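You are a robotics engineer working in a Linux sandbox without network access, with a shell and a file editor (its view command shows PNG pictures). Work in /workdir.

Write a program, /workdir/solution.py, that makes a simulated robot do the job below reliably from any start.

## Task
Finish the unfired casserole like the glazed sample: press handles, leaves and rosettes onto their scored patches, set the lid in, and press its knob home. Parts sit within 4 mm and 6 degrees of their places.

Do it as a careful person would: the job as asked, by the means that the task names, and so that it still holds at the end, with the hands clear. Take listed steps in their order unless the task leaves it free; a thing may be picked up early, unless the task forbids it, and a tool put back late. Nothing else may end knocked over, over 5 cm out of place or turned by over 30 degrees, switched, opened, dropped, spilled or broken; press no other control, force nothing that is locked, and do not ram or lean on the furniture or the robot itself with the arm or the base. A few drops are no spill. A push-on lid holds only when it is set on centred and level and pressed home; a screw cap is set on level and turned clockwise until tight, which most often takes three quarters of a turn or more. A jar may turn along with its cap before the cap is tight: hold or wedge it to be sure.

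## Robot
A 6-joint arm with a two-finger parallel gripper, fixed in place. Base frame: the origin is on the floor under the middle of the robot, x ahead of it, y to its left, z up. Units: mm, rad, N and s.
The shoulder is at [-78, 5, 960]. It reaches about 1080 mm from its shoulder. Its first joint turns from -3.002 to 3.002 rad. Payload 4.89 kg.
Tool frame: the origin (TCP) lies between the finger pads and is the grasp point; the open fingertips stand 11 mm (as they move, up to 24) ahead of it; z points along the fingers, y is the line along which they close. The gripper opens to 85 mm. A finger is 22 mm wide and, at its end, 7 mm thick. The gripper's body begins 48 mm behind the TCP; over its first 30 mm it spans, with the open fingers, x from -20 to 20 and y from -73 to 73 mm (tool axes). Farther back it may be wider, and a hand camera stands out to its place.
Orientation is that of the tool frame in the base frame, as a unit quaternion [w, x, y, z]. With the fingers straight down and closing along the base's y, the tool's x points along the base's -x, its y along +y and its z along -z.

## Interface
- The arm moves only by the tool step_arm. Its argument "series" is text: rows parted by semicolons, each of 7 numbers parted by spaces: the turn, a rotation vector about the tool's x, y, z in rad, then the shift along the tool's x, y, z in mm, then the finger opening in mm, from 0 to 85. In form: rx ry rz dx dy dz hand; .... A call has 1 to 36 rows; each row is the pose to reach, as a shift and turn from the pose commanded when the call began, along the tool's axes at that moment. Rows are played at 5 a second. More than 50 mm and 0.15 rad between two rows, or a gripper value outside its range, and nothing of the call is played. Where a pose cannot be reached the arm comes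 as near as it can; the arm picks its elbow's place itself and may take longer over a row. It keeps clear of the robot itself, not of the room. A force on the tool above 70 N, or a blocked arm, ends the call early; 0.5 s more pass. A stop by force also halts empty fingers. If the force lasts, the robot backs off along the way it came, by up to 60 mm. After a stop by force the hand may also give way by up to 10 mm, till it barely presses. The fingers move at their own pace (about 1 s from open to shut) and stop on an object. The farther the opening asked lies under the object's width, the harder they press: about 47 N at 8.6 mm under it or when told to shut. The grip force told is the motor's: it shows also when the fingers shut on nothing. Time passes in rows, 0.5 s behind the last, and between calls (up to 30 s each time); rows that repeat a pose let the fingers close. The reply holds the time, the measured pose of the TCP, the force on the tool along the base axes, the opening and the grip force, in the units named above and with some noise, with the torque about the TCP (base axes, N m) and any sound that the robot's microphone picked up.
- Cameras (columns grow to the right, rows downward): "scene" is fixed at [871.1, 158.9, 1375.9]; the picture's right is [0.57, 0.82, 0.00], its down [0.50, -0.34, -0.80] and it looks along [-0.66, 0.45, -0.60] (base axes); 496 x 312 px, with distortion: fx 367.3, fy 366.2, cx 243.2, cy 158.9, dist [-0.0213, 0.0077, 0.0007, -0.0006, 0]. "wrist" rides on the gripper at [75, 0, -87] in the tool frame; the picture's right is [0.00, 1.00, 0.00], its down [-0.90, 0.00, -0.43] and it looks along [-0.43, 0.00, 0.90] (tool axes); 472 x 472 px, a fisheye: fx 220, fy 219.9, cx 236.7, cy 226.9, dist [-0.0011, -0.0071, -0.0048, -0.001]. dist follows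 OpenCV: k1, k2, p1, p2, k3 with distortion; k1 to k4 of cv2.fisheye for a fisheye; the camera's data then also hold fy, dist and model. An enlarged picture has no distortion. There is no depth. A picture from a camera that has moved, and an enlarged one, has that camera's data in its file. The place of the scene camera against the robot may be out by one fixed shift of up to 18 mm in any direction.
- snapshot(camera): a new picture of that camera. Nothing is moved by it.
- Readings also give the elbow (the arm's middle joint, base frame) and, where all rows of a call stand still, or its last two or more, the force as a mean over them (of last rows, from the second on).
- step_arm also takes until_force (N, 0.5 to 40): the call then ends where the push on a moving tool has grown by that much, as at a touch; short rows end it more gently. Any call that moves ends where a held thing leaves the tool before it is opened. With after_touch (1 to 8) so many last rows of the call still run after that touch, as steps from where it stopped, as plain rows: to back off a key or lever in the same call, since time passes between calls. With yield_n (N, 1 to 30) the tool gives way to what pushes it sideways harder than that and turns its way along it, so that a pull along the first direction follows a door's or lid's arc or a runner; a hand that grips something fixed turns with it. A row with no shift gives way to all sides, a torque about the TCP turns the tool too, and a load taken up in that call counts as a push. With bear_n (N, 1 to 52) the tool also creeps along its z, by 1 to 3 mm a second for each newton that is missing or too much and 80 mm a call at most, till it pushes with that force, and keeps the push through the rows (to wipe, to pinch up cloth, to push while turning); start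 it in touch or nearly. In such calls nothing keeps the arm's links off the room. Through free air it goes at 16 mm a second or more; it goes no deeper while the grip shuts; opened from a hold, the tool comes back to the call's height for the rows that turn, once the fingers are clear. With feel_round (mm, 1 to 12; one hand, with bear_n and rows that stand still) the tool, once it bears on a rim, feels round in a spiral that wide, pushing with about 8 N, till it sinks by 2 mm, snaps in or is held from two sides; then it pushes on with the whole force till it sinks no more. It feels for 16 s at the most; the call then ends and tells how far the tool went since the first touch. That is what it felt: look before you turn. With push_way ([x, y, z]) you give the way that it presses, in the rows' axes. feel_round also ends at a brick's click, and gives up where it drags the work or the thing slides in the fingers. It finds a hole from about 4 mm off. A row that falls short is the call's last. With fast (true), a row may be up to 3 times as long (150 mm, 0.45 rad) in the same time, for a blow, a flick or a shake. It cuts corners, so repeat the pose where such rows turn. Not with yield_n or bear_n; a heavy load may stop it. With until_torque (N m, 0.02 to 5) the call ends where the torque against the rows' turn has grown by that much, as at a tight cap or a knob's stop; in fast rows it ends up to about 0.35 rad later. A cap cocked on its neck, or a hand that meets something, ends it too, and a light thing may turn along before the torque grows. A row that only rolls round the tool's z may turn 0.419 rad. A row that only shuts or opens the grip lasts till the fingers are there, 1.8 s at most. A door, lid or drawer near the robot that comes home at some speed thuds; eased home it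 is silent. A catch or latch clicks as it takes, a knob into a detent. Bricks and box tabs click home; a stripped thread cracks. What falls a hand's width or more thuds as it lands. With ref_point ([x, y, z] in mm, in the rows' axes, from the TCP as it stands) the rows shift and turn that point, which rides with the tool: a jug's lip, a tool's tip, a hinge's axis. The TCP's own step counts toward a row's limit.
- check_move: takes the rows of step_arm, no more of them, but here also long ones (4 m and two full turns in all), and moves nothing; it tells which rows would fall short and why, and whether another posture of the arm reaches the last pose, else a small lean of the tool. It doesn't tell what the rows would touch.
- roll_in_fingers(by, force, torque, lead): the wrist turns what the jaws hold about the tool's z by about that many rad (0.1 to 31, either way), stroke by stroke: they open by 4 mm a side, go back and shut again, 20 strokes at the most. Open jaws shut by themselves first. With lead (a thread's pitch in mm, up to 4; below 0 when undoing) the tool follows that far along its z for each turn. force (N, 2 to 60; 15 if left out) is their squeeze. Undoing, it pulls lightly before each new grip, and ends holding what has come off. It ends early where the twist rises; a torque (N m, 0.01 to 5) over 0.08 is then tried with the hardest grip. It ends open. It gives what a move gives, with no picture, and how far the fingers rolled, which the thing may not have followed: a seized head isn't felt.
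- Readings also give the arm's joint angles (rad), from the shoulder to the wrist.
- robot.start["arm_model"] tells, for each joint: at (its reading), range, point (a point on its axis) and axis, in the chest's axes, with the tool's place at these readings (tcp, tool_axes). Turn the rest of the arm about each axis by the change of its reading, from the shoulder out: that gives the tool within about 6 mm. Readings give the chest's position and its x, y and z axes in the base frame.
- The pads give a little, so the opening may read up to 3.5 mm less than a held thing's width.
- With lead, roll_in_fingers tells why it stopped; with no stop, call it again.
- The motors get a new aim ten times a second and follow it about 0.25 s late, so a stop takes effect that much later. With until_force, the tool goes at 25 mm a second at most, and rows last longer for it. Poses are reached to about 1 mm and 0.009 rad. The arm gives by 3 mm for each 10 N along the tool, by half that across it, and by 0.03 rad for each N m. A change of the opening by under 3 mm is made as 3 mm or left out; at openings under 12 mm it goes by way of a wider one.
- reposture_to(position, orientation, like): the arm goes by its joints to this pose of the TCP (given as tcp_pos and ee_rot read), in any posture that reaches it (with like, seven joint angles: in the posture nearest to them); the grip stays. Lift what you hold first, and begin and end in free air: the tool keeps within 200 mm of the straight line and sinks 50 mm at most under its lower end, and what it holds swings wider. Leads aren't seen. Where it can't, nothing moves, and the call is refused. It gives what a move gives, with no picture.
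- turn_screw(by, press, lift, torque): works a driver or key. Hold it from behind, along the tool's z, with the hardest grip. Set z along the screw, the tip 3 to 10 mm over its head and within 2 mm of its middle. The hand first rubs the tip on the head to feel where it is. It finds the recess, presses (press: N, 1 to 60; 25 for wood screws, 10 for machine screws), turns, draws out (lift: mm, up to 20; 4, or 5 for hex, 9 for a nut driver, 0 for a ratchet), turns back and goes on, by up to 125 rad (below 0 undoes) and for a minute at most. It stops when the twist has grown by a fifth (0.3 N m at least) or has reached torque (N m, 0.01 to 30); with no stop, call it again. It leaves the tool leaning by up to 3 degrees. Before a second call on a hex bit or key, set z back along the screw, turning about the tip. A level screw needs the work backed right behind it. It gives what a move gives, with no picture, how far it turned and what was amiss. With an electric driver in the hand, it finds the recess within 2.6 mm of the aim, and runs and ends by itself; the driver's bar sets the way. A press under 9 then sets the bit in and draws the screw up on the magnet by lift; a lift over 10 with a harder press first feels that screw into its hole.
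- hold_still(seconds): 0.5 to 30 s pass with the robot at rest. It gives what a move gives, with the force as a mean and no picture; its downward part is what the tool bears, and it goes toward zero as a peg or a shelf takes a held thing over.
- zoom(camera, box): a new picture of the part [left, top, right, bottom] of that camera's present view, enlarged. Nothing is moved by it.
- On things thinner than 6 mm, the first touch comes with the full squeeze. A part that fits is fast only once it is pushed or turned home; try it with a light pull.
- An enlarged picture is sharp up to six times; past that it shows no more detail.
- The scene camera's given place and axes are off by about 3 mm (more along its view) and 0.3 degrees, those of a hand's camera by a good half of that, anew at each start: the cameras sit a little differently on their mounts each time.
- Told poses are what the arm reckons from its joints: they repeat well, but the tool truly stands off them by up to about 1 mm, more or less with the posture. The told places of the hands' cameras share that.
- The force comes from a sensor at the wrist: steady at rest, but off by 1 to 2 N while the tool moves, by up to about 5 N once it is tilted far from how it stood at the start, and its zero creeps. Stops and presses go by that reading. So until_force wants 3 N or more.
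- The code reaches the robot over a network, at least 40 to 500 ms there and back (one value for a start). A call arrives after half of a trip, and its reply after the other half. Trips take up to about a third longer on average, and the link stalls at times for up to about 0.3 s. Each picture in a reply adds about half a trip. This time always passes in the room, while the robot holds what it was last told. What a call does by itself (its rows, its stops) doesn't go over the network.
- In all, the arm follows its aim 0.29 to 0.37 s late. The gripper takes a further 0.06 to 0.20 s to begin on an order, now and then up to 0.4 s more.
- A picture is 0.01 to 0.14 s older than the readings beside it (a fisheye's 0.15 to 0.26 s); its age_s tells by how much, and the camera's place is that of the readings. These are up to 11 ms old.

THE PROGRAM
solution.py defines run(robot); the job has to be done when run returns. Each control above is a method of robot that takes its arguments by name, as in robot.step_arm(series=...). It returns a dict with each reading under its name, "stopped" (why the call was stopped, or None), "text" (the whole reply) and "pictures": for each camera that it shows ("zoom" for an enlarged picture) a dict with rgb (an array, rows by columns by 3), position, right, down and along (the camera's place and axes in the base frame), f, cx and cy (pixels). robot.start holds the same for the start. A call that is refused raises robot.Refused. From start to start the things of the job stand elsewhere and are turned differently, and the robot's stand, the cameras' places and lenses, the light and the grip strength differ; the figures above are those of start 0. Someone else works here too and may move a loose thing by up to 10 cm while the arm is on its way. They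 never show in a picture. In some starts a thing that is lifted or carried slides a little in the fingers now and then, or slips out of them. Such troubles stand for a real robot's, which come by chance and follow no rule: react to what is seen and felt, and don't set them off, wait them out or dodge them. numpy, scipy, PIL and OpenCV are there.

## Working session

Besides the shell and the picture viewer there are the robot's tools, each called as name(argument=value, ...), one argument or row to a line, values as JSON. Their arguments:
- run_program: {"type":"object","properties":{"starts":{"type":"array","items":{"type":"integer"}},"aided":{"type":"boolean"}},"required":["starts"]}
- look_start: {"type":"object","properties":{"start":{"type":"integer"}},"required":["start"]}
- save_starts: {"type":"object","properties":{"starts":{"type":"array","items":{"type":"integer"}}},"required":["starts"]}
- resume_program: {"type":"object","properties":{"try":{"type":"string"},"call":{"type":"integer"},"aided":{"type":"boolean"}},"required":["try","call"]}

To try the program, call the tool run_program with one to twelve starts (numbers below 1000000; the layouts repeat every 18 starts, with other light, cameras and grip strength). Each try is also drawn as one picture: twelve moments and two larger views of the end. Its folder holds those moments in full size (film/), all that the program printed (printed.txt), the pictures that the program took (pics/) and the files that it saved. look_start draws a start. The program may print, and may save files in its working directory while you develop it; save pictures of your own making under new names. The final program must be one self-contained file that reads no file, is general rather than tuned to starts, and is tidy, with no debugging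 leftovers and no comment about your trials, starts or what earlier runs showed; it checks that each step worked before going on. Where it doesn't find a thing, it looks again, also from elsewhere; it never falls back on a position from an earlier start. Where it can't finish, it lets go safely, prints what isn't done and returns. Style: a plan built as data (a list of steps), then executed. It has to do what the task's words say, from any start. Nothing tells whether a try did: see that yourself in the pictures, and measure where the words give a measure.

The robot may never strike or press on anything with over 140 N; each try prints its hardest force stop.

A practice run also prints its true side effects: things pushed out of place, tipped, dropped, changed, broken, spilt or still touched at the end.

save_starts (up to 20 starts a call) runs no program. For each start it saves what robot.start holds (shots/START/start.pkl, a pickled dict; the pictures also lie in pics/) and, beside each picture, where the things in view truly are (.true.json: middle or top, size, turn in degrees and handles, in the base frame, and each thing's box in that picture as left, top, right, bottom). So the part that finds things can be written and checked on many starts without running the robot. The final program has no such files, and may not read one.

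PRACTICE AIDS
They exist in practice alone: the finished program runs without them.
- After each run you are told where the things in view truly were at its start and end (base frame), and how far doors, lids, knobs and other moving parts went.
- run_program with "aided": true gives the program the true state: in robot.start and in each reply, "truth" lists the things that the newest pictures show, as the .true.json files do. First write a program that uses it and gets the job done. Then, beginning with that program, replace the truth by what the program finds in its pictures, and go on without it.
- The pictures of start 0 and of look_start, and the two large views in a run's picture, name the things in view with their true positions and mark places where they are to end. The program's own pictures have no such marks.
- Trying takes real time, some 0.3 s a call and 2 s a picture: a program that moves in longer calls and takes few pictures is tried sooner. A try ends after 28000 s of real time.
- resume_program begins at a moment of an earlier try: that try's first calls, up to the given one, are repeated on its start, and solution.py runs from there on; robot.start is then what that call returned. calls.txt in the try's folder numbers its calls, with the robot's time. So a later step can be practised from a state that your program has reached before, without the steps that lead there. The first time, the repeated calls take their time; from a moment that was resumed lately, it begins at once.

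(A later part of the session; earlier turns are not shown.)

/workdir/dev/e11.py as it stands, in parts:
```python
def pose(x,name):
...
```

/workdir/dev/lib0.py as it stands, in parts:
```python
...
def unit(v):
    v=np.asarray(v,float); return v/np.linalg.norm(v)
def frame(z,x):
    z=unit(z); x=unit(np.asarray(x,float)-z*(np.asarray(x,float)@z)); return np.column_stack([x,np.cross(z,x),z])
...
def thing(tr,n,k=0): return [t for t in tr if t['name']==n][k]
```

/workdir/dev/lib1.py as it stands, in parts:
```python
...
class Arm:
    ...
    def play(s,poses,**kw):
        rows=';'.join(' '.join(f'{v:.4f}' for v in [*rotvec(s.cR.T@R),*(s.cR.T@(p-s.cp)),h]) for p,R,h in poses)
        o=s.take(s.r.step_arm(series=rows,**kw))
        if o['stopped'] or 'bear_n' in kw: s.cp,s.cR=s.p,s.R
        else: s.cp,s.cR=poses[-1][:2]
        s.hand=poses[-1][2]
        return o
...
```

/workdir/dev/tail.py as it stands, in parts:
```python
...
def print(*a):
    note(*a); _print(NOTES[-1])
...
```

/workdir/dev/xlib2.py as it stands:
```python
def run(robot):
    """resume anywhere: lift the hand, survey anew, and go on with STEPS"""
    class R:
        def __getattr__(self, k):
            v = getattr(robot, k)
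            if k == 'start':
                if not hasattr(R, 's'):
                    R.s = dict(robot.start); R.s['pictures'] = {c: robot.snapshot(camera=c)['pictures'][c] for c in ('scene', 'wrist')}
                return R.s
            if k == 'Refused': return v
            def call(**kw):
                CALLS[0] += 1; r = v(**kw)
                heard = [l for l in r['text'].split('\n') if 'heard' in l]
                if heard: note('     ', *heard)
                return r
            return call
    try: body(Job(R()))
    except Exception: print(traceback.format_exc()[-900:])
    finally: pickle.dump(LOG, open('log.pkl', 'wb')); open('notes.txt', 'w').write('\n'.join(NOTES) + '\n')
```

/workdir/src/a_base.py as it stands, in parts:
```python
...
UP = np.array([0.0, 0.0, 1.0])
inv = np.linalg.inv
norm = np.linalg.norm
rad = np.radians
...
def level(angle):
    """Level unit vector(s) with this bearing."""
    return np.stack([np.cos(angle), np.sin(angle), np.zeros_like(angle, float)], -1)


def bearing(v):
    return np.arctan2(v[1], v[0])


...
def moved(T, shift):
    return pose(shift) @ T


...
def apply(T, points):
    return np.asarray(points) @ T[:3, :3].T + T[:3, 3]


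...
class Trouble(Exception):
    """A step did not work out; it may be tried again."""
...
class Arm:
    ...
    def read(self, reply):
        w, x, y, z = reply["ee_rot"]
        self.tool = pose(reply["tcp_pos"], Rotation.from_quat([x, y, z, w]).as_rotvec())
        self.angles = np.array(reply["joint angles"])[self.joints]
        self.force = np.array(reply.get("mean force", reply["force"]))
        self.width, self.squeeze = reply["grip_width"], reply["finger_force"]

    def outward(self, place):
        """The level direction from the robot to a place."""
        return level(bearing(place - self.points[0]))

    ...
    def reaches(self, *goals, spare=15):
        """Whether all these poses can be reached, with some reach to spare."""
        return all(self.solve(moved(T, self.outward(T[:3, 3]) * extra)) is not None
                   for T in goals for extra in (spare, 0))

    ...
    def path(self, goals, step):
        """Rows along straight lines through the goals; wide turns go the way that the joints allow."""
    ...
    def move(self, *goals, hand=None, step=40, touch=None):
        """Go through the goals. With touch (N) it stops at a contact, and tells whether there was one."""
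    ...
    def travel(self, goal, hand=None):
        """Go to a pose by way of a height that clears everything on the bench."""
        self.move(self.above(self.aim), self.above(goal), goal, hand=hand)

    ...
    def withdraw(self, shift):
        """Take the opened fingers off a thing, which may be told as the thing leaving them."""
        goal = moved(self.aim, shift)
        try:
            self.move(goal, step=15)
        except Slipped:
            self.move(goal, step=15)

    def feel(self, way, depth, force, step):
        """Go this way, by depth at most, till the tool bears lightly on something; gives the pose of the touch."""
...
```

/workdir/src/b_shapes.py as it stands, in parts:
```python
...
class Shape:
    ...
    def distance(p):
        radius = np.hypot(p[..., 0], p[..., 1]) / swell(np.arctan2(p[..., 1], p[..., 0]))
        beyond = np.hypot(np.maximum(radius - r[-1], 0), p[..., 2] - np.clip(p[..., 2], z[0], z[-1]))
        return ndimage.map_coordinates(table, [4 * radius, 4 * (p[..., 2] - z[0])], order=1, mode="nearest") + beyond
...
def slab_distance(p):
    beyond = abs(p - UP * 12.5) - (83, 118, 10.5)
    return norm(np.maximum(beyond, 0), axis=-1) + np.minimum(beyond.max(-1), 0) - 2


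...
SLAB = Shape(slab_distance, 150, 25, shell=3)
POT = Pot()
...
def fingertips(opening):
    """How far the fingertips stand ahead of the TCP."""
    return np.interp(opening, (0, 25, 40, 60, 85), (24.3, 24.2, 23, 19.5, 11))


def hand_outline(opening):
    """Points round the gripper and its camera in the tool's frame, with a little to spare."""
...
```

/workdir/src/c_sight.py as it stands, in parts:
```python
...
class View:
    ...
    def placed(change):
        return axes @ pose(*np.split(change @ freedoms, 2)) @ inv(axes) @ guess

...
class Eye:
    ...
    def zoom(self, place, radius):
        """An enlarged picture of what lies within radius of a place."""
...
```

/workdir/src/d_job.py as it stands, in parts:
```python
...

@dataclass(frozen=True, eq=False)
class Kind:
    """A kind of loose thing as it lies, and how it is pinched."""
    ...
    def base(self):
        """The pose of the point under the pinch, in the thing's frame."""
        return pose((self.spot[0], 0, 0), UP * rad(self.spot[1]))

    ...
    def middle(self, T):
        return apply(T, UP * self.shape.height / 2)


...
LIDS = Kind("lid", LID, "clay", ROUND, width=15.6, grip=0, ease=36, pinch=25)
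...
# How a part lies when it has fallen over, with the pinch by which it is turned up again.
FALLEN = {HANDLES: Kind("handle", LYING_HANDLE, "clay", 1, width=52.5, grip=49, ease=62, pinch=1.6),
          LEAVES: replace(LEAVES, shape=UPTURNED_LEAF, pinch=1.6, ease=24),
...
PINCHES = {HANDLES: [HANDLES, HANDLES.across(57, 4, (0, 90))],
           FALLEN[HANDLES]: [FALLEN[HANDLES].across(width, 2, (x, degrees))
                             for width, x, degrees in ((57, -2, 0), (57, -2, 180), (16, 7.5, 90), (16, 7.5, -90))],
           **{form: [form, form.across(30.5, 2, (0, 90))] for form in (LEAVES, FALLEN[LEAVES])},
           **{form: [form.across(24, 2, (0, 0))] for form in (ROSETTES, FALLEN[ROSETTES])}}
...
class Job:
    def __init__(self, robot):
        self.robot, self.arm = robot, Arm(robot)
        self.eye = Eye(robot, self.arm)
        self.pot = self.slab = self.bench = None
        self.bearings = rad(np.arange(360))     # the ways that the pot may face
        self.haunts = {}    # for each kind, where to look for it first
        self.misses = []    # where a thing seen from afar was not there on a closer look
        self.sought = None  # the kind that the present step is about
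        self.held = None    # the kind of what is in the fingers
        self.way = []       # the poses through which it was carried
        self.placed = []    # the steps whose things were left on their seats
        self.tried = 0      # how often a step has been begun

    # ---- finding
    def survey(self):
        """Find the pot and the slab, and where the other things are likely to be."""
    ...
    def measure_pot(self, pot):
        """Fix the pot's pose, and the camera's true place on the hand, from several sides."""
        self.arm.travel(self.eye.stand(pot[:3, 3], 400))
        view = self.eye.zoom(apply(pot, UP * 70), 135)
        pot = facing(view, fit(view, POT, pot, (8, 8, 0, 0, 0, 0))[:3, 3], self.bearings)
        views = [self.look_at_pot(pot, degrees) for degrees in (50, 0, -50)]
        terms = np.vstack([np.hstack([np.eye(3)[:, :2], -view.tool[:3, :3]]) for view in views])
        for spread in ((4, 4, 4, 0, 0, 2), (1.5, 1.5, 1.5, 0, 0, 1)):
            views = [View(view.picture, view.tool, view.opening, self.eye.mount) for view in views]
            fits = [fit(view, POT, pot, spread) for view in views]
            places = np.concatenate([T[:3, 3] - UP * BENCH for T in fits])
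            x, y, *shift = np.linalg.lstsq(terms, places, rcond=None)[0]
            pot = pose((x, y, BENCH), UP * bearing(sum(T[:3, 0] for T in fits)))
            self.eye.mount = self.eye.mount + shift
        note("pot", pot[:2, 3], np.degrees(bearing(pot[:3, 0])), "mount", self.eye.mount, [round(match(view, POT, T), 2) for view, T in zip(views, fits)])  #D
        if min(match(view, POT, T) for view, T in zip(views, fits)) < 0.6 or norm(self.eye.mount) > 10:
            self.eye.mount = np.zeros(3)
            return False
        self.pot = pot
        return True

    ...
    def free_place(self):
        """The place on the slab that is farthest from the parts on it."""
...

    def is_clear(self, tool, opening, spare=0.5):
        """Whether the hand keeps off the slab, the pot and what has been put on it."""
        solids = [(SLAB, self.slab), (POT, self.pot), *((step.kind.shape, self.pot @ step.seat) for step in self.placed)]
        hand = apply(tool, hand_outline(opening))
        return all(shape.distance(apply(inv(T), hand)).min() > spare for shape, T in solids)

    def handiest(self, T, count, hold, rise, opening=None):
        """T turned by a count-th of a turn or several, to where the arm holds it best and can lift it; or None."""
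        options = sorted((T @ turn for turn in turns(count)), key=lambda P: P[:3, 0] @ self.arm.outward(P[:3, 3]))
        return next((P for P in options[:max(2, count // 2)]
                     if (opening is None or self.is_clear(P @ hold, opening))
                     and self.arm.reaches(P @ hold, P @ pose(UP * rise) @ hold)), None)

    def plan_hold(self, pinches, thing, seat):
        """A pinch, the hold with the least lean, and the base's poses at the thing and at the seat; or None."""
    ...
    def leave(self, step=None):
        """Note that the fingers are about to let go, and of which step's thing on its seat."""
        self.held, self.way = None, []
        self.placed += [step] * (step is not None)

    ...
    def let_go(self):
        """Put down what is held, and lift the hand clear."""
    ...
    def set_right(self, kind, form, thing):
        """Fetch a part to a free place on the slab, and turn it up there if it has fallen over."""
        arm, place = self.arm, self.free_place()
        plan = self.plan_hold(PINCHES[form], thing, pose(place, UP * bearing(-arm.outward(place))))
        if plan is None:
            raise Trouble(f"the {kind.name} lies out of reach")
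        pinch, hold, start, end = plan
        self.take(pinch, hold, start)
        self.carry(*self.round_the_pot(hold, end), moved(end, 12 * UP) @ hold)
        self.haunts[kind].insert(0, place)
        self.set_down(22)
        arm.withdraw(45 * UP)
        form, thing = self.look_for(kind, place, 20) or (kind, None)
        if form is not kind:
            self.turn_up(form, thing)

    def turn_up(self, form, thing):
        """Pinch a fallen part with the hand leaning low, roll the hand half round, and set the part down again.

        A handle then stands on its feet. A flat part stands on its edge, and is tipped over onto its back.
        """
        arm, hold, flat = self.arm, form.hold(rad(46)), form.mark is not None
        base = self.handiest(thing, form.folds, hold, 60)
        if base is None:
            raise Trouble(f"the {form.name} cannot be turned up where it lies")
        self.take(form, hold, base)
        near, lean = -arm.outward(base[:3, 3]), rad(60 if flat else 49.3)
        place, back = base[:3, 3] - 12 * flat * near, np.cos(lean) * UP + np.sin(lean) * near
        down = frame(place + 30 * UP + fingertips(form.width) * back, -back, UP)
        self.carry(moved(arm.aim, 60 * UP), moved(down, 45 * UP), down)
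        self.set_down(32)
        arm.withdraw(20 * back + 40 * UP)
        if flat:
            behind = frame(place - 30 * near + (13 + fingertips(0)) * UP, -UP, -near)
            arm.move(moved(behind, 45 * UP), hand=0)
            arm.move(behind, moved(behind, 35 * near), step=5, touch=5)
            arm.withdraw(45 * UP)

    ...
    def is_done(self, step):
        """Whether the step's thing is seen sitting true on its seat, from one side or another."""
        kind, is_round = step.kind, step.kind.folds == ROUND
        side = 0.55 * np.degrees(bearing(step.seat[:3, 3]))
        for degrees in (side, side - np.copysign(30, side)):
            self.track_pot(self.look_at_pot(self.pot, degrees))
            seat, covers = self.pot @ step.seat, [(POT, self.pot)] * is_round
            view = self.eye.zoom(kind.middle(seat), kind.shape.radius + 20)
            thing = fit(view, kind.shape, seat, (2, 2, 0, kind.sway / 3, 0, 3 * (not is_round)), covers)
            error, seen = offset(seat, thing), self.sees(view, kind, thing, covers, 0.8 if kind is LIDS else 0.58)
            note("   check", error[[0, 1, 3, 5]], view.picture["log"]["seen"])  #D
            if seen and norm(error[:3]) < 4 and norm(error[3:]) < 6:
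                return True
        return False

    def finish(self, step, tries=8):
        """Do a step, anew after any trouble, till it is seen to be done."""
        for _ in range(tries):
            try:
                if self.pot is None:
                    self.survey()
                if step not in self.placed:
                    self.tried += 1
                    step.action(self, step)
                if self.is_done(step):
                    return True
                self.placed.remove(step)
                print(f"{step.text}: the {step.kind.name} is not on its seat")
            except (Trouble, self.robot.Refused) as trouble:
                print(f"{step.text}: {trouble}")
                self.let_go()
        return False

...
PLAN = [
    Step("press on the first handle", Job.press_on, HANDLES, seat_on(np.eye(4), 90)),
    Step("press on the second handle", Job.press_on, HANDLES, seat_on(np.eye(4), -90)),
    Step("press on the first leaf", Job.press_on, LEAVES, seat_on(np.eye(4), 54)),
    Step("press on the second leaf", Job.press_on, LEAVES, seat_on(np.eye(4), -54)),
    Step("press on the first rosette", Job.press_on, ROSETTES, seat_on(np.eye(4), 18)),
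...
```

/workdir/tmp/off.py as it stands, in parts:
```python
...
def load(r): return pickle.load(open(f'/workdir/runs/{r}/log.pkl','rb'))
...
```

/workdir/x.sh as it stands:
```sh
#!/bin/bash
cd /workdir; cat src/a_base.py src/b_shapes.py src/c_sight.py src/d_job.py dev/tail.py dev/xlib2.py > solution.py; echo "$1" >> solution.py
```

View /workdir/tmp/m.png

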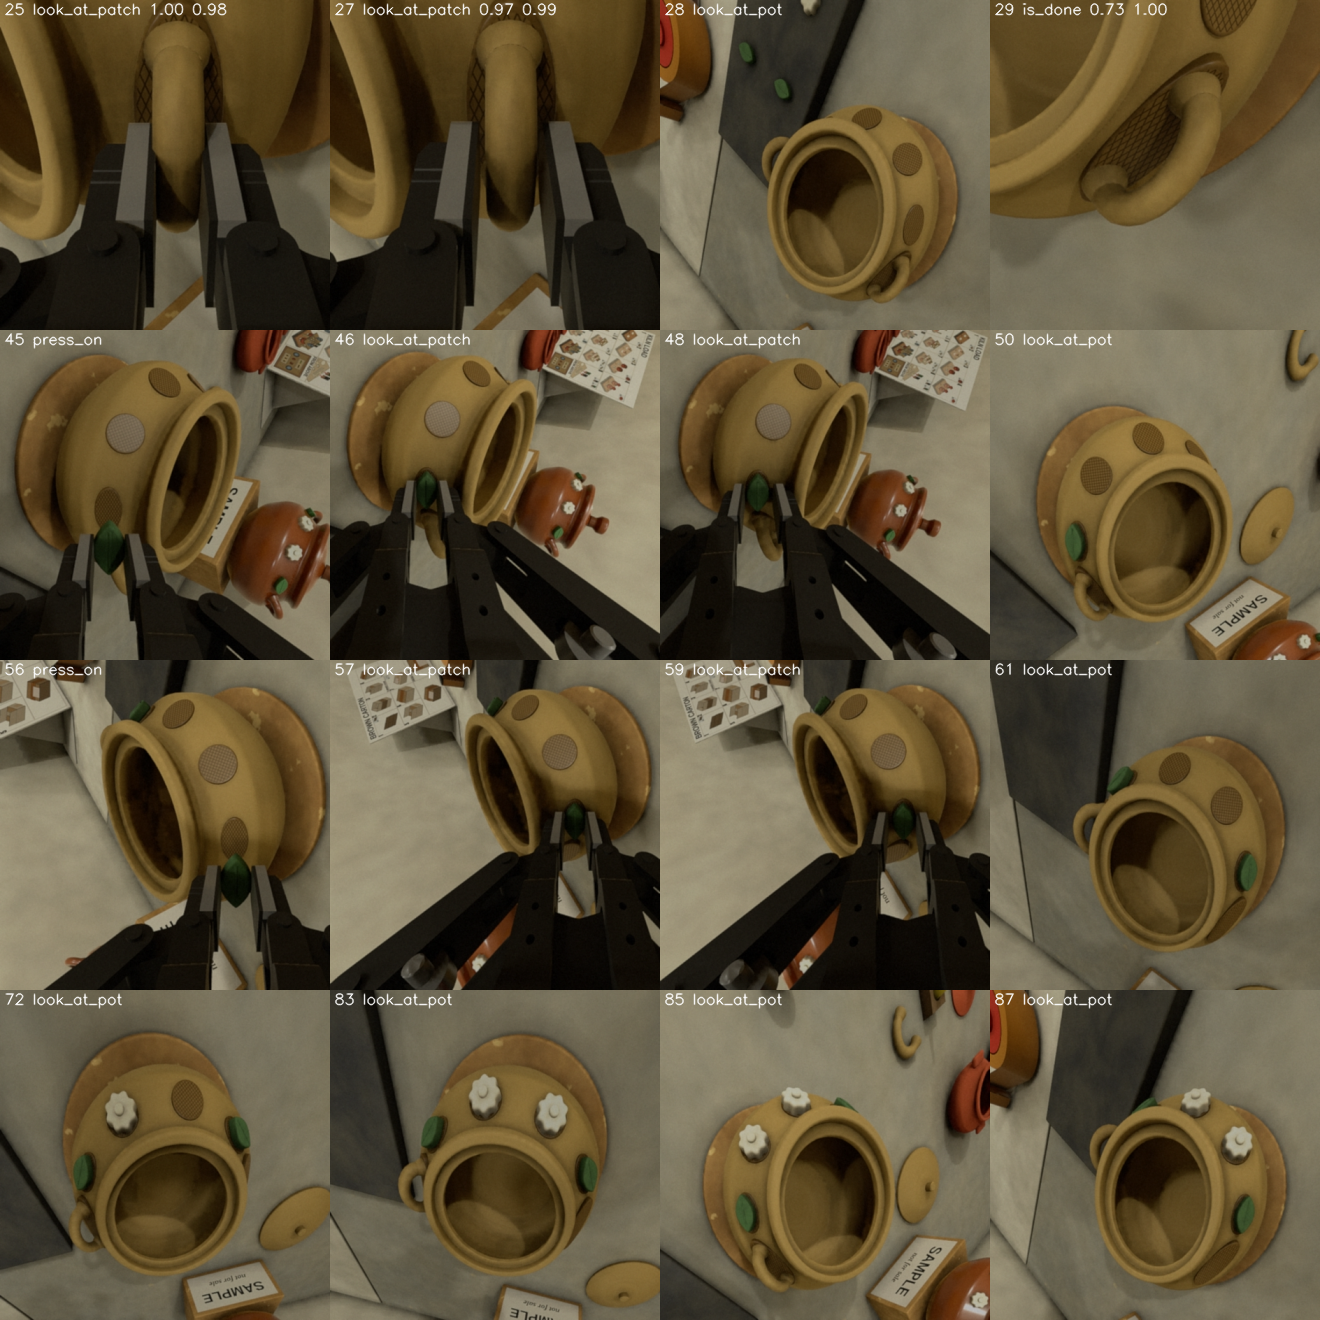

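```bash
cd /workdir; cat > tmp/pp.py <<'E'
exec(open('/workdir/tmp/sh.py').read().split("if __name__")[0])
L=load(sys.argv[1]); a,b=map(int,sys.argv[2:4])
for i,l in enumerate(L[a:b],a):
    for s,T,g,c in l['fits'][-1:]:
        if s=='POT': print(i,l['tag'].split()[0],T[:2,3],round(np.degrees(bearing(T[:3,0])),1))
E
python tmp/pp.py 062_start18 5 62; python tmp/sh.py 062_start18:30,33-38,41 4 400; sed -n 76,100p runs/062_start18/calls.txt | tr '\n' ';'
```

```text
5 look_at_pot [385.3 675.9] -135.1
10 press_on [385.  676.4] -135.4
11 look_at_patch [385.7 675.8] -134.8
12 look_at_patch [385.8 676. ] -134.8
13 look_at_patch [385.3 676. ] -134.8
14 look_at_patch [385.6 676. ] -133.9
15 look_at_patch [385.4 675.8] -134.5
16 look_at_patch [385.8 676.2] -134.1
17 look_at_pot [385.9 675.8] -134.7
23 press_on [386.  675.2] -135.1
24 look_at_patch [385.1 675.8] -135.0
25 look_at_patch [385.1 676.1] -134.9
26 look_at_patch [384.6 676.2] -135.1
27 look_at_patch [384.9 676.7] -134.8
28 look_at_pot [384.2 676.9] -134.8
45 press_on [384.7 676.9] -134.4
46 look_at_patch [384.3 676.9] -134.4
47 look_at_patch [384.6 676.7] -134.9
48 look_at_patch [384.3 676.3] -134.4
49 look_at_patch [384.5 676.2] -134.4
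50 look_at_pot [384.3 676.7] -134.5
56 press_on [384.5 675.9] -134.7
57 look_at_patch [384.3 676. ] -134.5
58 look_at_patch [383.8 676.1] -134.8
59 look_at_patch [384.2 676.3] -134.6
60 look_at_patch [384.  676.4] -134.9
61 look_at_pot [383.4 676.7] -134.6
76 163.7 s zoom;77 166.5 s step_arm;78 166.6 s zoom;79 169.6 s step_arm;80 174.0 s step_arm;81 176.0 s step_arm;82 177.8 s step_arm;83 179.6 s step_arm;84 182.4 s step_arm;85 189.5 s step_arm;86 189.6 s zoom;87 190.0 s zoom;88 192.4 s step_arm;89 192.6 s zoom;90 200.7 s step_arm;91 202.1 s step_arm;92 202.3 s zoom;93 205.0 s step_arm;94 205.2 s zoom;95 207.7 s step_arm;96 211.5 s step_arm;97 212.9 s step_arm;98 216.2 s step_arm;99 217.6 s step_arm;100 219.4 s step_arm;
```

View /workdir/tmp/m.png

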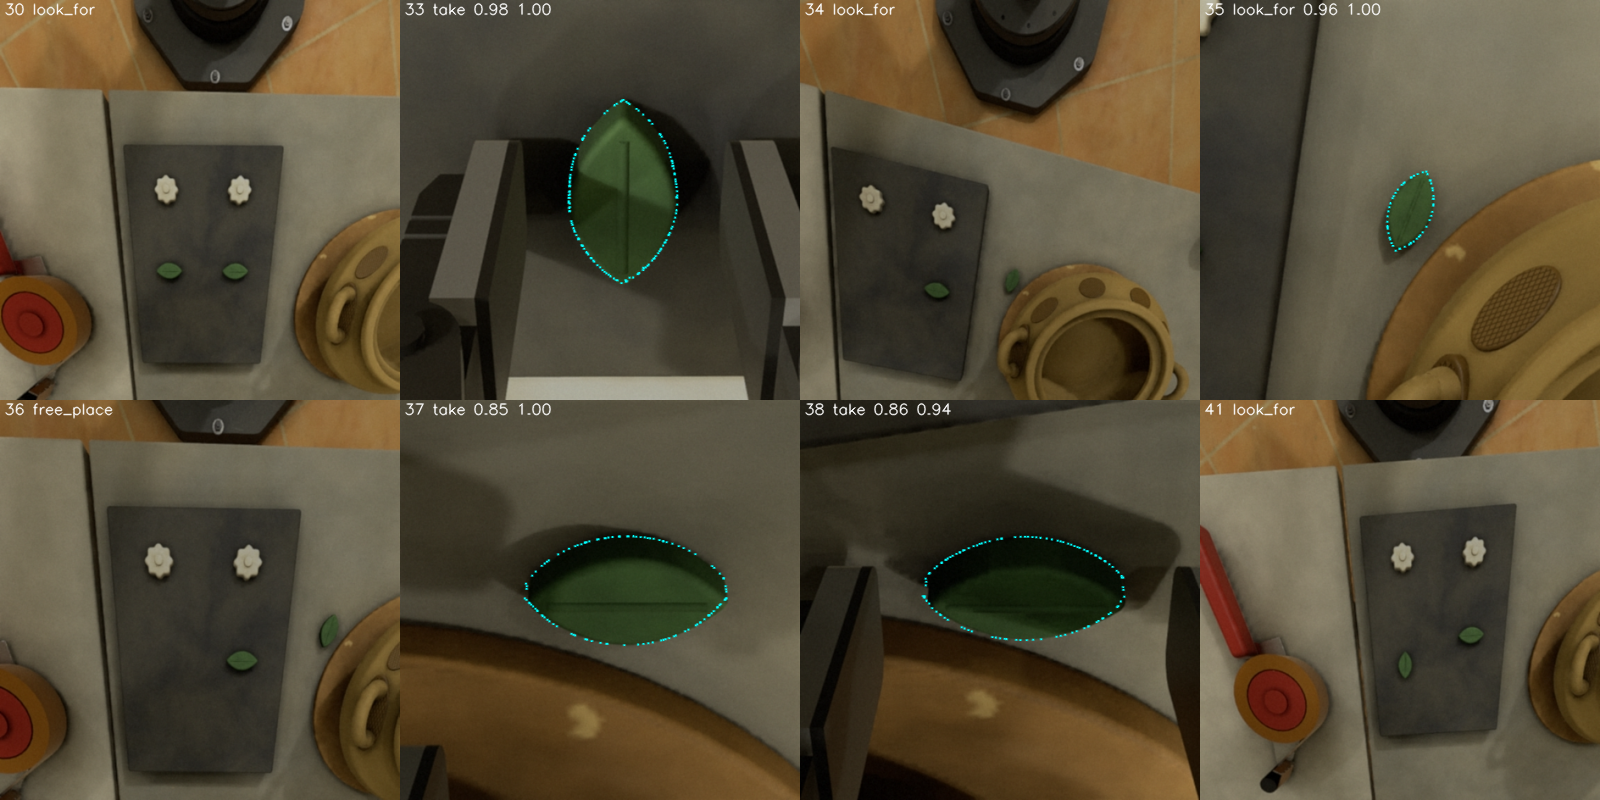

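View /workdir/runs/062_start18/film.png

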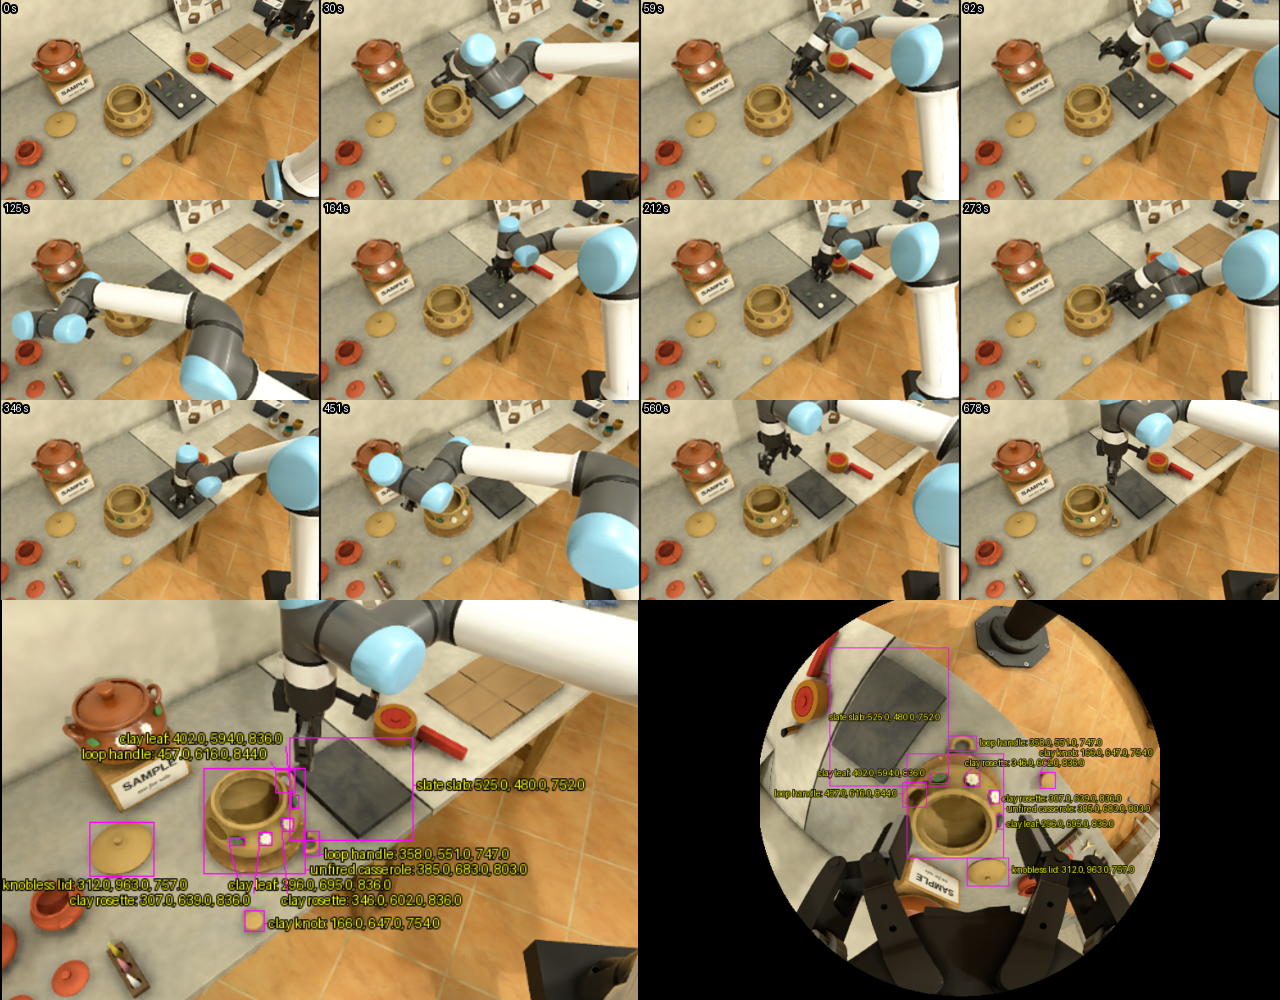

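```bash
cd /workdir; cat > solution.py <<'E'
def run(robot):
    s=robot.start
    print(s['tcp_pos'],s['force'],s['grip_width'],s['stopped'])
    robot.snapshot(camera='scene')
    robot.zoom(camera='scene',box=[110,90,290,230])
E
```

```text
(no output)
```

resume_program(
  try="062_start18",
  call=95,
)

```text
start 18: the program ran to its end; ended at 208 s after 2 calls; force stops 0; side effects: cas pot is still touched; cas leaf1 is still touched; picture: runs/063_start18/film.png
truly, at the start (base frame, mm): loop handle middle [552.0, 565.0, 780.0], turned 46.0 degrees; loop handle middle [609.0, 509.0, 780.0], turned 46.0 degrees; clay leaf middle [496.0, 508.0, 769.0], turned -44.0 degrees; clay leaf middle [553.0, 452.0, 769.0], turned -44.0 degrees; clay rosette middle [440.0, 451.0, 769.0], turned -44.0 degrees; clay rosette middle [497.0, 395.0, 769.0], turned -44.0 degrees; knobless lid middle [312.0, 963.0, 757.0], turned -47.0 degrees; clay knob middle [166.0, 647.0, 754.0], turned -64.0 degrees; brown carton left bottom flap middle [790.0, 104.0, 748.0], turned to 0.0 degrees (shut 90.0, open 0.0); red tape gun middle [704.0, 342.0, 769.0], turned 55.0 degrees; brown carton front bottom flap middle [805.0, 84.0, 742.0], turned to 0.0 degrees (shut 90.0, open 0.0)
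truly, at the end (base frame, mm): loop handle middle [454.0, 608.0, 844.0], turned 45.0 degrees; loop handle middle [145.0, 848.0, 747.0], turned 75.0 degrees; clay leaf middle [496.0, 508.0, 769.0], turned -44.0 degrees; clay leaf middle [411.0, 552.0, 744.0], turned 35.0 degrees; clay rosette middle [440.0, 451.0, 769.0], turned -44.0 degrees; knobless lid middle [312.0, 963.0, 757.0], turned -47.0 degrees; clay knob middle [166.0, 647.0, 754.0], turned -64.0 degrees; unfired casserole middle [384.0, 676.0, 803.0], turned -45.0 degrees; slate slab middle [525.0, 480.0, 752.0], turned -44.0 degrees; red tape gun middle [704.0, 342.0, 769.0], turned 55.0 degrees
truly, parts that move: brown carton left bottom flap turns from 90 (shut) to 0 (open) degrees: 0 at the start, 0 to 0 on the way, 0 at the end; brown carton front bottom flap turns from 90 (shut) to 0 (open) degrees: 0 at the start, 0 to 0 on the way, 0 at the end; brown carton left top flap turns from 90 (shut) to 0 (open) degrees: 0 at the start, 0 to 0 on the way, 0 at the end; brown carton left wall turns from 90 (shut) to 0 (open) degrees: 2 at the start, 2 to 2 on the way, 2 at the end; brown carton front top flap turns from 90 (shut) to 0 (open) degrees: 0 at the start, 0 to 0 on the way, 0 at the end
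[412.6, 549.1, 769.0] [1.4, -0.9, 3.8] 32.0 None
```

resume_program(
  try="062_start18",
  call=94,
)

```text
start 18: the program ran to its end; ended at 206 s after 2 calls; force stops 0; side effects: cas pot is still touched; picture: runs/064_start18/film.png
truly, at the start (base frame, mm): loop handle middle [552.0, 565.0, 780.0], turned 46.0 degrees; loop handle middle [609.0, 509.0, 780.0], turned 46.0 degrees; clay leaf middle [496.0, 508.0, 769.0], turned -44.0 degrees; clay leaf middle [553.0, 452.0, 769.0], turned -44.0 degrees; clay rosette middle [440.0, 451.0, 769.0], turned -44.0 degrees; clay rosette middle [497.0, 395.0, 769.0], turned -44.0 degrees; knobless lid middle [312.0, 963.0, 757.0], turned -47.0 degrees; clay knob middle [166.0, 647.0, 754.0], turned -64.0 degrees; brown carton left bottom flap middle [790.0, 104.0, 748.0], turned to 0.0 degrees (shut 90.0, open 0.0); red tape gun middle [704.0, 342.0, 769.0], turned 55.0 degrees; brown carton front bottom flap middle [805.0, 84.0, 742.0], turned to 0.0 degrees (shut 90.0, open 0.0)
truly, at the end (base frame, mm): loop handle middle [454.0, 608.0, 844.0], turned 45.0 degrees; loop handle middle [315.0, 746.0, 843.0], turned 45.0 degrees; clay leaf middle [496.0, 508.0, 769.0], turned -44.0 degrees; clay leaf middle [411.0, 551.0, 744.0], turned 35.0 degrees; clay rosette middle [440.0, 451.0, 769.0], turned -44.0 degrees; knobless lid middle [312.0, 963.0, 757.0], turned -47.0 degrees; clay knob middle [166.0, 647.0, 754.0], turned -64.0 degrees; unfired casserole middle [384.0, 676.0, 803.0], turned -45.0 degrees; slate slab middle [525.0, 480.0, 752.0], turned -44.0 degrees; red tape gun middle [704.0, 342.0, 769.0], turned 55.0 degrees
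truly, parts that move: brown carton left bottom flap turns from 90 (shut) to 0 (open) degrees: 0 at the start, 0 to 0 on the way, 0 at the end; brown carton front bottom flap turns from 90 (shut) to 0 (open) degrees: 0 at the start, 0 to 0 on the way, 0 at the end; brown carton left top flap turns from 90 (shut) to 0 (open) degrees: 0 at the start, 0 to 0 on the way, 0 at the end; brown carton left wall turns from 90 (shut) to 0 (open) degrees: 2 at the start, 2 to 2 on the way, 2 at the end; brown carton front top flap turns from 90 (shut) to 0 (open) degrees: 0 at the start, 0 to 0 on the way, 0 at the end
[412.4, 549.0, 768.3] [-0.2, -1.5, 3.5] 45.3 None
```

```bash
cd /workdir; ./x.sh 'def body(j):
    a=j.arm; pot=pose((384.3,676.3,740),UP*rad(-134.8))
    for deg in (-90,90):
        seat=seat_on(pot,deg); top=apply(seat,UP*24.7)+5.8*UP
        T=frame(top+(8+24.3)*UP,-UP,-a.outward(top))
        a.travel(T,hand=0)
        t=a.feel(-UP,16,force=1.5,step=0.5)
        out=[]
        for i in range(16):
            a.play([moved(a.aim,-0.5*UP)]*3); out.append(a.push(-UP))
            if out[-1]<0.5 or out[-1]>14: break
        print(deg,t[2,3]-T[2,3],out)
        a.withdraw(40*UP)
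'
```

```text
(no output)
```

resume_program(
  try="062_start18",
  call=71,
)

```text
start 18: the program ran to its end; ended at 214 s after 38 calls; force stops 0; side effects: none; picture: runs/065_start18/film.png
truly, at the start (base frame, mm): loop handle middle [552.0, 565.0, 780.0], turned 46.0 degrees; loop handle middle [609.0, 509.0, 780.0], turned 46.0 degrees; clay leaf middle [496.0, 508.0, 769.0], turned -44.0 degrees; clay leaf middle [553.0, 452.0, 769.0], turned -44.0 degrees; clay rosette middle [440.0, 451.0, 769.0], turned -44.0 degrees; clay rosette middle [497.0, 395.0, 769.0], turned -44.0 degrees; knobless lid middle [312.0, 963.0, 757.0], turned -47.0 degrees; clay knob middle [166.0, 647.0, 754.0], turned -64.0 degrees; brown carton left bottom flap middle [790.0, 104.0, 748.0], turned to 0.0 degrees (shut 90.0, open 0.0); red tape gun middle [704.0, 342.0, 769.0], turned 55.0 degrees; brown carton front bottom flap middle [805.0, 84.0, 742.0], turned to 0.0 degrees (shut 90.0, open 0.0)
truly, at the end (base frame, mm): loop handle middle [454.0, 608.0, 844.0], turned 45.0 degrees; loop handle middle [315.0, 745.0, 844.0], turned 45.0 degrees; clay leaf middle [496.0, 508.0, 769.0], turned -44.0 degrees; clay leaf middle [553.0, 452.0, 769.0], turned -44.0 degrees; clay rosette middle [440.0, 451.0, 769.0], turned -44.0 degrees; clay rosette middle [497.0, 395.0, 769.0], turned -44.0 degrees; knobless lid middle [312.0, 963.0, 757.0], turned -47.0 degrees; clay knob middle [166.0, 647.0, 754.0], turned -64.0 degrees; unfired casserole middle [384.0, 676.0, 803.0], turned -45.0 degrees; slate slab middle [525.0, 480.0, 752.0], turned -44.0 degrees; red tape gun middle [704.0, 342.0, 769.0], turned 55.0 degrees; glazed sample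 middle [527.0, 986.0, 929.0], turned -45.0 degrees; sample plinth middle [527.0, 986.0, 795.0], turned -45.0 degrees
truly, parts that move: brown carton left bottom flap turns from 90 (shut) to 0 (open) degrees: 0 at the start, 0 to 0 on the way, 0 at the end; brown carton front bottom flap turns from 90 (shut) to 0 (open) degrees: 0 at the start, 0 to 0 on the way, 0 at the end; brown carton left top flap turns from 90 (shut) to 0 (open) degrees: 0 at the start, 0 to 0 on the way, 0 at the end; brown carton left wall turns from 90 (shut) to 0 (open) degrees: 2 at the start, 2 to 2 on the way, 2 at the end; brown carton front top flap turns from 90 (shut) to 0 (open) degrees: 0 at the start, 0 to 0 on the way, 0 at the end
-90.0 -8.4 3.5,5.6,5.6,7.5,7.5,9.5,9.5,11.5,11.5,13.6,13.6,15.2 #0 c16
90.0 -8.6 2.4,4.4,4.4,6.6,6.5,8.9,8.9,10.8,11.0,13.1,13.1,14.9 #0 c35
```

```bash
cd /workdir; cp -r src tmp/src_062; python - <<'E'
p='src/d_job.py'; s=open(p).read()
def rep(a,b):
    global s
    assert s.count(a)==1,(s.count(a),a)
    s=s.replace(a,b)
rep("norm(self.eye.mount) > 10","norm(self.eye.mount) > 15")
rep('''    def is_clear(self, tool, opening, spare=0.5):''','''    def is_clear(self, tool, opening, spare=2.5):''')
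rep('''        solids = [(SLAB, self.slab), (POT, self.pot), *((step.kind.shape, self.pot @ step.seat) for step in self.placed)]
        hand = apply(tool, hand_outline(opening))
        return all(shape.distance(apply(inv(T), hand)).min() > spare for shape, T in solids)
''','''        solids = [(SLAB, moved(self.slab, -spare * UP)), (POT, self.pot), *self.trimmings()]
        hand = apply(tool, hand_outline(opening))
        return all(shape.distance(apply(inv(T), hand)).min() > spare for shape, T in solids)

    def trimmings(self, but=None):
        """The shapes and poses of what has been put on the pot, but for one step's thing."""
        return [(step.kind.shape, self.pot @ step.seat) for step in self.placed - {but}]
''')
rep('''        self.placed = []    # the steps whose things were left on their seats
        self.tried = 0      # how often a step has been begun
''','''        self.placed = set()     # the steps whose things were left on their seats
        self.begun = []     # the steps that were begun, each time anew
''')
rep('''        self.placed += [step] * (step is not None)''','''        self.placed |= {step} - {None}''')
rep('''            seat, covers = self.pot @ step.seat, [(POT, self.pot)] * is_round
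''','''            seat, covers = self.pot @ step.seat, [(POT, self.pot), *self.trimmings(but=step)] * (kind is LIDS)
''')
rep("0.8 if kind is LIDS else 0.58","0.8 if kind is LIDS and step not in self.placed else 0.58")
a=s.index("    def finish("); b=s.index("@dataclass(frozen=True, eq=False)\nclass Step")
s=s[:a]+'''    def finish(self, step, tries=9):
        """Do a step, anew after any trouble, till it is seen to be done."""
        for _ in range(tries):
            try:
                if self.pot is None:
                    self.survey()
                if step in self.begun and self.is_done(step):
                    self.placed.add(step)
                    return True
                if step in self.placed:
                    print(f"{step.text}: the {step.kind.name} is not on its seat")
                self.placed.discard(step)
                self.begun.append(step)
                step.action(self, step)
            except (Trouble, self.robot.Refused) as trouble:
                print(f"{step.text}: {trouble}")
                self.let_go()
        return False

    def review(self, steps):
        """Go over these steps, doing again what has come undone, till a round finds them all done."""
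        for _ in range(4):
            before = len(self.begun)
            if not all(self.finish(step) for step in steps):
                break
            if len(self.begun) == before:
                return True
        return False


'''+s[b:]
rep('''        arm, place = self.arm, self.free_place()
        plan = self.plan_hold(PINCHES[form], thing, pose(place, UP * bearing(-arm.outward(place))))
        if plan is None:
            raise Trouble(f"the {kind.name} lies out of reach")
''','''        arm, place = self.arm, self.free_place()
        plan = self.plan_hold(PINCHES[form], thing, pose(place, UP * bearing(-arm.outward(place))))
        if plan is None:
            return self.drag_out(form, thing)
''')
rep('''    def turn_up(''','''    def drag_out(self, form, thing):
        """Rest the shut fingers on a part that lies too near the pot or the slab, and draw it into the open."""
        arm, centre = self.arm, self.pot[:3, 3]
        ways = level(rad(np.arange(0, 360, 15)))
        ends = thing[:3, 3] + 25 * ways
        room = np.minimum(norm((ends - centre)[:, :2], axis=1) - POT.radius, slab_distance(apply(inv(self.slab), ends)))
        way, top = ways[room.argmax()], apply(thing, form.shape.points[form.shape.normals[:, 2] > 0.95])
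        tops = top[np.argsort(norm(top - form.middle(thing), axis=1))[::len(top) // 12]]
        near = -arm.outward(thing[:3, 3])
        backs = (unit(UP + lean * side) for lean in np.arange(0, 1, 0.15) for side in (near, level(bearing(thing[:3, 3] - centre))))
        tools = (frame(place + fingertips(0) * back, -back, near) for back in backs for place in tops)
        tool = next((T for T in tools if self.is_clear(T, 0) and arm.reaches(T)), None)
        if tool is None:
            raise Trouble(f"the {form.name} lies out of reach")
        self.haunts[self.sought].insert(0, thing[:3, 3])
        arm.travel(tool @ pose(-60 * UP), hand=0)
        arm.move(moved(tool, 12 * UP))
        arm.feel(-UP, 20, force=2.5, step=1)
        arm.play(arm.path([moved(arm.aim, 25 * way)], 2), bear_n=3)
        arm.withdraw(-45 * tool[:3, 2])

    def turn_up(''')
open(p,'w').write(s)
E
cat > dev/xlib2.py.new <<'E'
def again(j, done, first, last=None, tries=4):
    j.bearings = rad(np.arange(210, 240))
    j.placed = {PLAN[i] for i in done}
    j.begun = list(j.placed) + [PLAN[first]]
    for step in PLAN[first:(last or first) + 1]:
        print(step.text, j.finish(step, tries))
E
cat dev/xlib2.py.new >> dev/xlib2.py; rm dev/xlib2.py.new
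./x.sh 'def body(j): again(j,[0,2,3,4,5],1)'
```

```text
(no output)
```

resume_program(
  try="062_start18",
  call=277,
)

```text
start 18: the program ran to its end; ended at 934 s after 234 calls; force stops 0; side effects: none; picture: runs/066_start18/film.png
truly, at the start (base frame, mm): loop handle middle [552.0, 565.0, 780.0], turned 46.0 degrees; loop handle middle [609.0, 509.0, 780.0], turned 46.0 degrees; clay leaf middle [496.0, 508.0, 769.0], turned -44.0 degrees; clay leaf middle [553.0, 452.0, 769.0], turned -44.0 degrees; clay rosette middle [440.0, 451.0, 769.0], turned -44.0 degrees; clay rosette middle [497.0, 395.0, 769.0], turned -44.0 degrees; knobless lid middle [312.0, 963.0, 757.0], turned -47.0 degrees; clay knob middle [166.0, 647.0, 754.0], turned -64.0 degrees; brown carton left bottom flap middle [790.0, 104.0, 748.0], turned to 0.0 degrees (shut 90.0, open 0.0); red tape gun middle [704.0, 342.0, 769.0], turned 55.0 degrees; brown carton front bottom flap middle [805.0, 84.0, 742.0], turned to 0.0 degrees (shut 90.0, open 0.0)
truly, at the end (base frame, mm): loop handle middle [453.0, 606.0, 844.0], turned 45.0 degrees; loop handle middle [460.0, 448.0, 772.0], turned -40.0 degrees; clay leaf middle [397.0, 586.0, 836.0], turned -171.0 degrees; clay leaf middle [294.0, 688.0, 837.0], turned 82.0 degrees; clay rosette middle [342.0, 594.0, 836.0], turned 63.0 degrees; clay rosette middle [221.0, 591.0, 744.0], turned 94.0 degrees; knobless lid middle [312.0, 963.0, 757.0], turned -47.0 degrees; clay knob middle [166.0, 647.0, 754.0], turned -64.0 degrees; slate slab middle [525.0, 480.0, 752.0], turned -44.0 degrees; unfired casserole middle [383.0, 675.0, 803.0], turned -45.0 degrees; red tape gun middle [704.0, 342.0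, 769.0], turned 55.0 degrees
truly, parts that move: brown carton left bottom flap turns from 90 (shut) to 0 (open) degrees: 0 at the start, 0 to 0 on the way, 0 at the end; brown carton front bottom flap turns from 90 (shut) to 0 (open) degrees: 0 at the start, 0 to 0 on the way, 0 at the end; brown carton left wall turns from 90 (shut) to 0 (open) degrees: 2 at the start, 2 to 2 on the way, 2 at the end; brown carton left top flap turns from 90 (shut) to 0 (open) degrees: 0 at the start, 0 to 0 on the way, 0 at the end; brown carton front top flap turns from 90 (shut) to 0 (open) degrees: 0 at the start, 0 to 0 on the way, 0 at the end
press on the second handle: the handle is not in the fingers #61 c90
press on the second handle: the handle is not in the fingers #84 c136
press on the second handle: the handle is not in the fingers #107 c182
press on the second handle: it slipped out of the fingers #130 c228
press on the second handle 0.00 #130 c232
```

```bash
cd /workdir; head -24 runs/066_start18/notes.txt; python tmp/sh.py 066_start18:3,6,54-61 5 320
```

```text
survey 0.76,0.29,0.53,0.41 #1 c2
   lid 305.0,964.8 104.0,871.8 #1 c2
   knob 158.0,646.8 401.0,1090.8 #1 c2
pot 383.1,676.0 -134.6 mount -4.9,-3.7,6.4 0.85,0.82,0.93 #5 c11
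   check 0.9,2.0,-1.1,-4.0 0.35,0.79 #7 c14
   check 6.5,0.4,2.9,12.8 0.12,0.38 #9 c17
   found handle 138.5,827.4,740.0 -14.5 0.00 -1.0 #49 c61
handle at 137.8,826.9,740.0 lean 0.00 58.0 16.7 #52 c69
   found handle 521.0,478.2,765.0 -134.9 0.00 -1.0 #59 c84
press on the second handle: the handle is not in the fingers #61 c90
   check 2.4,1.7,-2.0,-3.4 0.37,0.79 #63 c98
   check -2.8,2.3,-4.3,4.9 0.13,0.42 #65 c101
   found handle 523.8,482.6,765.0 -137.6 0.00 -1.0 #72 c109
handle at 524.2,482.1,765.0 lean 0.00 58.0 21.1 #75 c116
   found handle 437.1,454.6,765.0 -129.7 0.00 -1.0 #82 c130
press on the second handle: the handle is not in the fingers #84 c136
   check 1.9,2.5,-0.2,-5.3 0.37,0.80 #86 c144
   check 6.0,0.6,1.4,11.3 0.14,0.40 #88 c147
   found handle 439.0,457.1,765.0 -129.8 0.00 -1.0 #95 c155
handle at 439.3,456.5,765.0 lean 0.00 57.5 16.5 #98 c162
   found handle 535.9,487.5,765.0 -134.1 0.00 -1.0 #105 c176
press on the second handle: the handle is not in the fingers #107 c182
   check 1.3,1.7,-2.3,-2.9 0.33,0.81 #109 c190
   check 6.5,-3.4,-0.7,20.4 0.11,0.36 #111 c193
```

View /workdir/tmp/m.png

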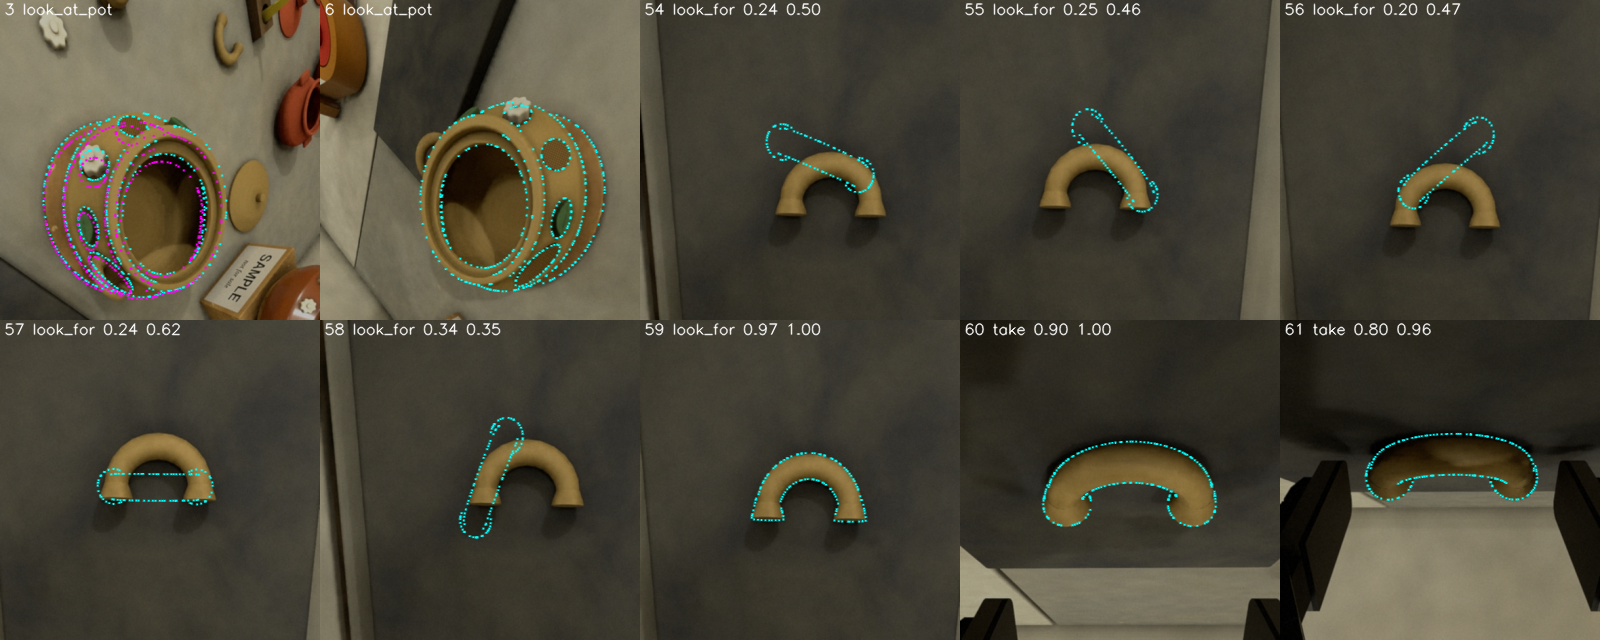

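```bash
cd /workdir; python - <<'E'
p='src/d_job.py'; s=open(p).read()
def rep(a,b):
    global s
    assert s.count(a)==1,(s.count(a),a)
    s=s.replace(a,b)
rep("width=52.5, grip=49, ease=62, pinch=1.6)","width=58, grip=54.5, ease=66, pinch=1.6, spot=(-8, 0))")
rep("base = self.handiest(thing, form.folds, hold, 60)","base = self.handiest(thing @ form.base(), form.folds, hold, 60)")
open(p,'w').write(s)
E
./x.sh 'def body(j): again(j,[0,2,3,4],1,tries=2)'
```

```text
(no output)
```

resume_program(
  try="066_start18",
  call=362,
)

```text
start 18: the program ran to its end; ended at 848 s after 91 calls; force stops 0; side effects: none; picture: runs/067_start18/film.png
truly, at the start (base frame, mm): loop handle middle [552.0, 565.0, 780.0], turned 46.0 degrees; loop handle middle [609.0, 509.0, 780.0], turned 46.0 degrees; clay leaf middle [496.0, 508.0, 769.0], turned -44.0 degrees; clay leaf middle [553.0, 452.0, 769.0], turned -44.0 degrees; clay rosette middle [440.0, 451.0, 769.0], turned -44.0 degrees; clay rosette middle [497.0, 395.0, 769.0], turned -44.0 degrees; knobless lid middle [312.0, 963.0, 757.0], turned -47.0 degrees; clay knob middle [166.0, 647.0, 754.0], turned -64.0 degrees; brown carton left bottom flap middle [790.0, 104.0, 748.0], turned to 0.0 degrees (shut 90.0, open 0.0); red tape gun middle [704.0, 342.0, 769.0], turned 55.0 degrees; brown carton front bottom flap middle [805.0, 84.0, 742.0], turned to 0.0 degrees (shut 90.0, open 0.0)
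truly, at the end (base frame, mm): loop handle middle [452.0, 608.0, 844.0], turned 46.0 degrees; loop handle middle [311.0, 744.0, 844.0], turned -134.0 degrees; clay leaf middle [397.0, 587.0, 836.0], turned -170.0 degrees; clay leaf middle [292.0, 687.0, 837.0], turned 82.0 degrees; clay rosette middle [341.0, 595.0, 836.0], turned 63.0 degrees; clay rosette middle [221.0, 591.0, 744.0], turned 94.0 degrees; knobless lid middle [312.0, 963.0, 757.0], turned -47.0 degrees; clay knob middle [166.0, 647.0, 754.0], turned -64.0 degrees; unfired casserole middle [381.0, 675.0, 803.0], turned -44.0 degrees; yellow witness cone middle [84.0, 890.0, 774.0], turned -45.0 degrees; glazed sample middle [527.0, 986.0, 929.0], turned -45.0 degrees; pink witness cone middle [58.0, 864.0, 774.0], turned -45.0 degrees; dark cone rack middle [57.0, 863.0, 748.0], turned 45.0 degrees; white witness cone middle [33.0, 839.0, 774.0], turned -45.0 degrees; little red pot middle [158.0, 1030.0, 769.0], turned -45.0 degrees; sample plinth middle [527.0, 986.0, 795.0], turned -45.0 degrees
truly, parts that move: brown carton left bottom flap turns from 90 (shut) to 0 (open) degrees: 0 at the start, 0 to 0 on the way, 0 at the end; brown carton front bottom flap turns from 90 (shut) to 0 (open) degrees: 0 at the start, 0 to 0 on the way, 0 at the end
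press on the second handle 1.00 #38 c89
```

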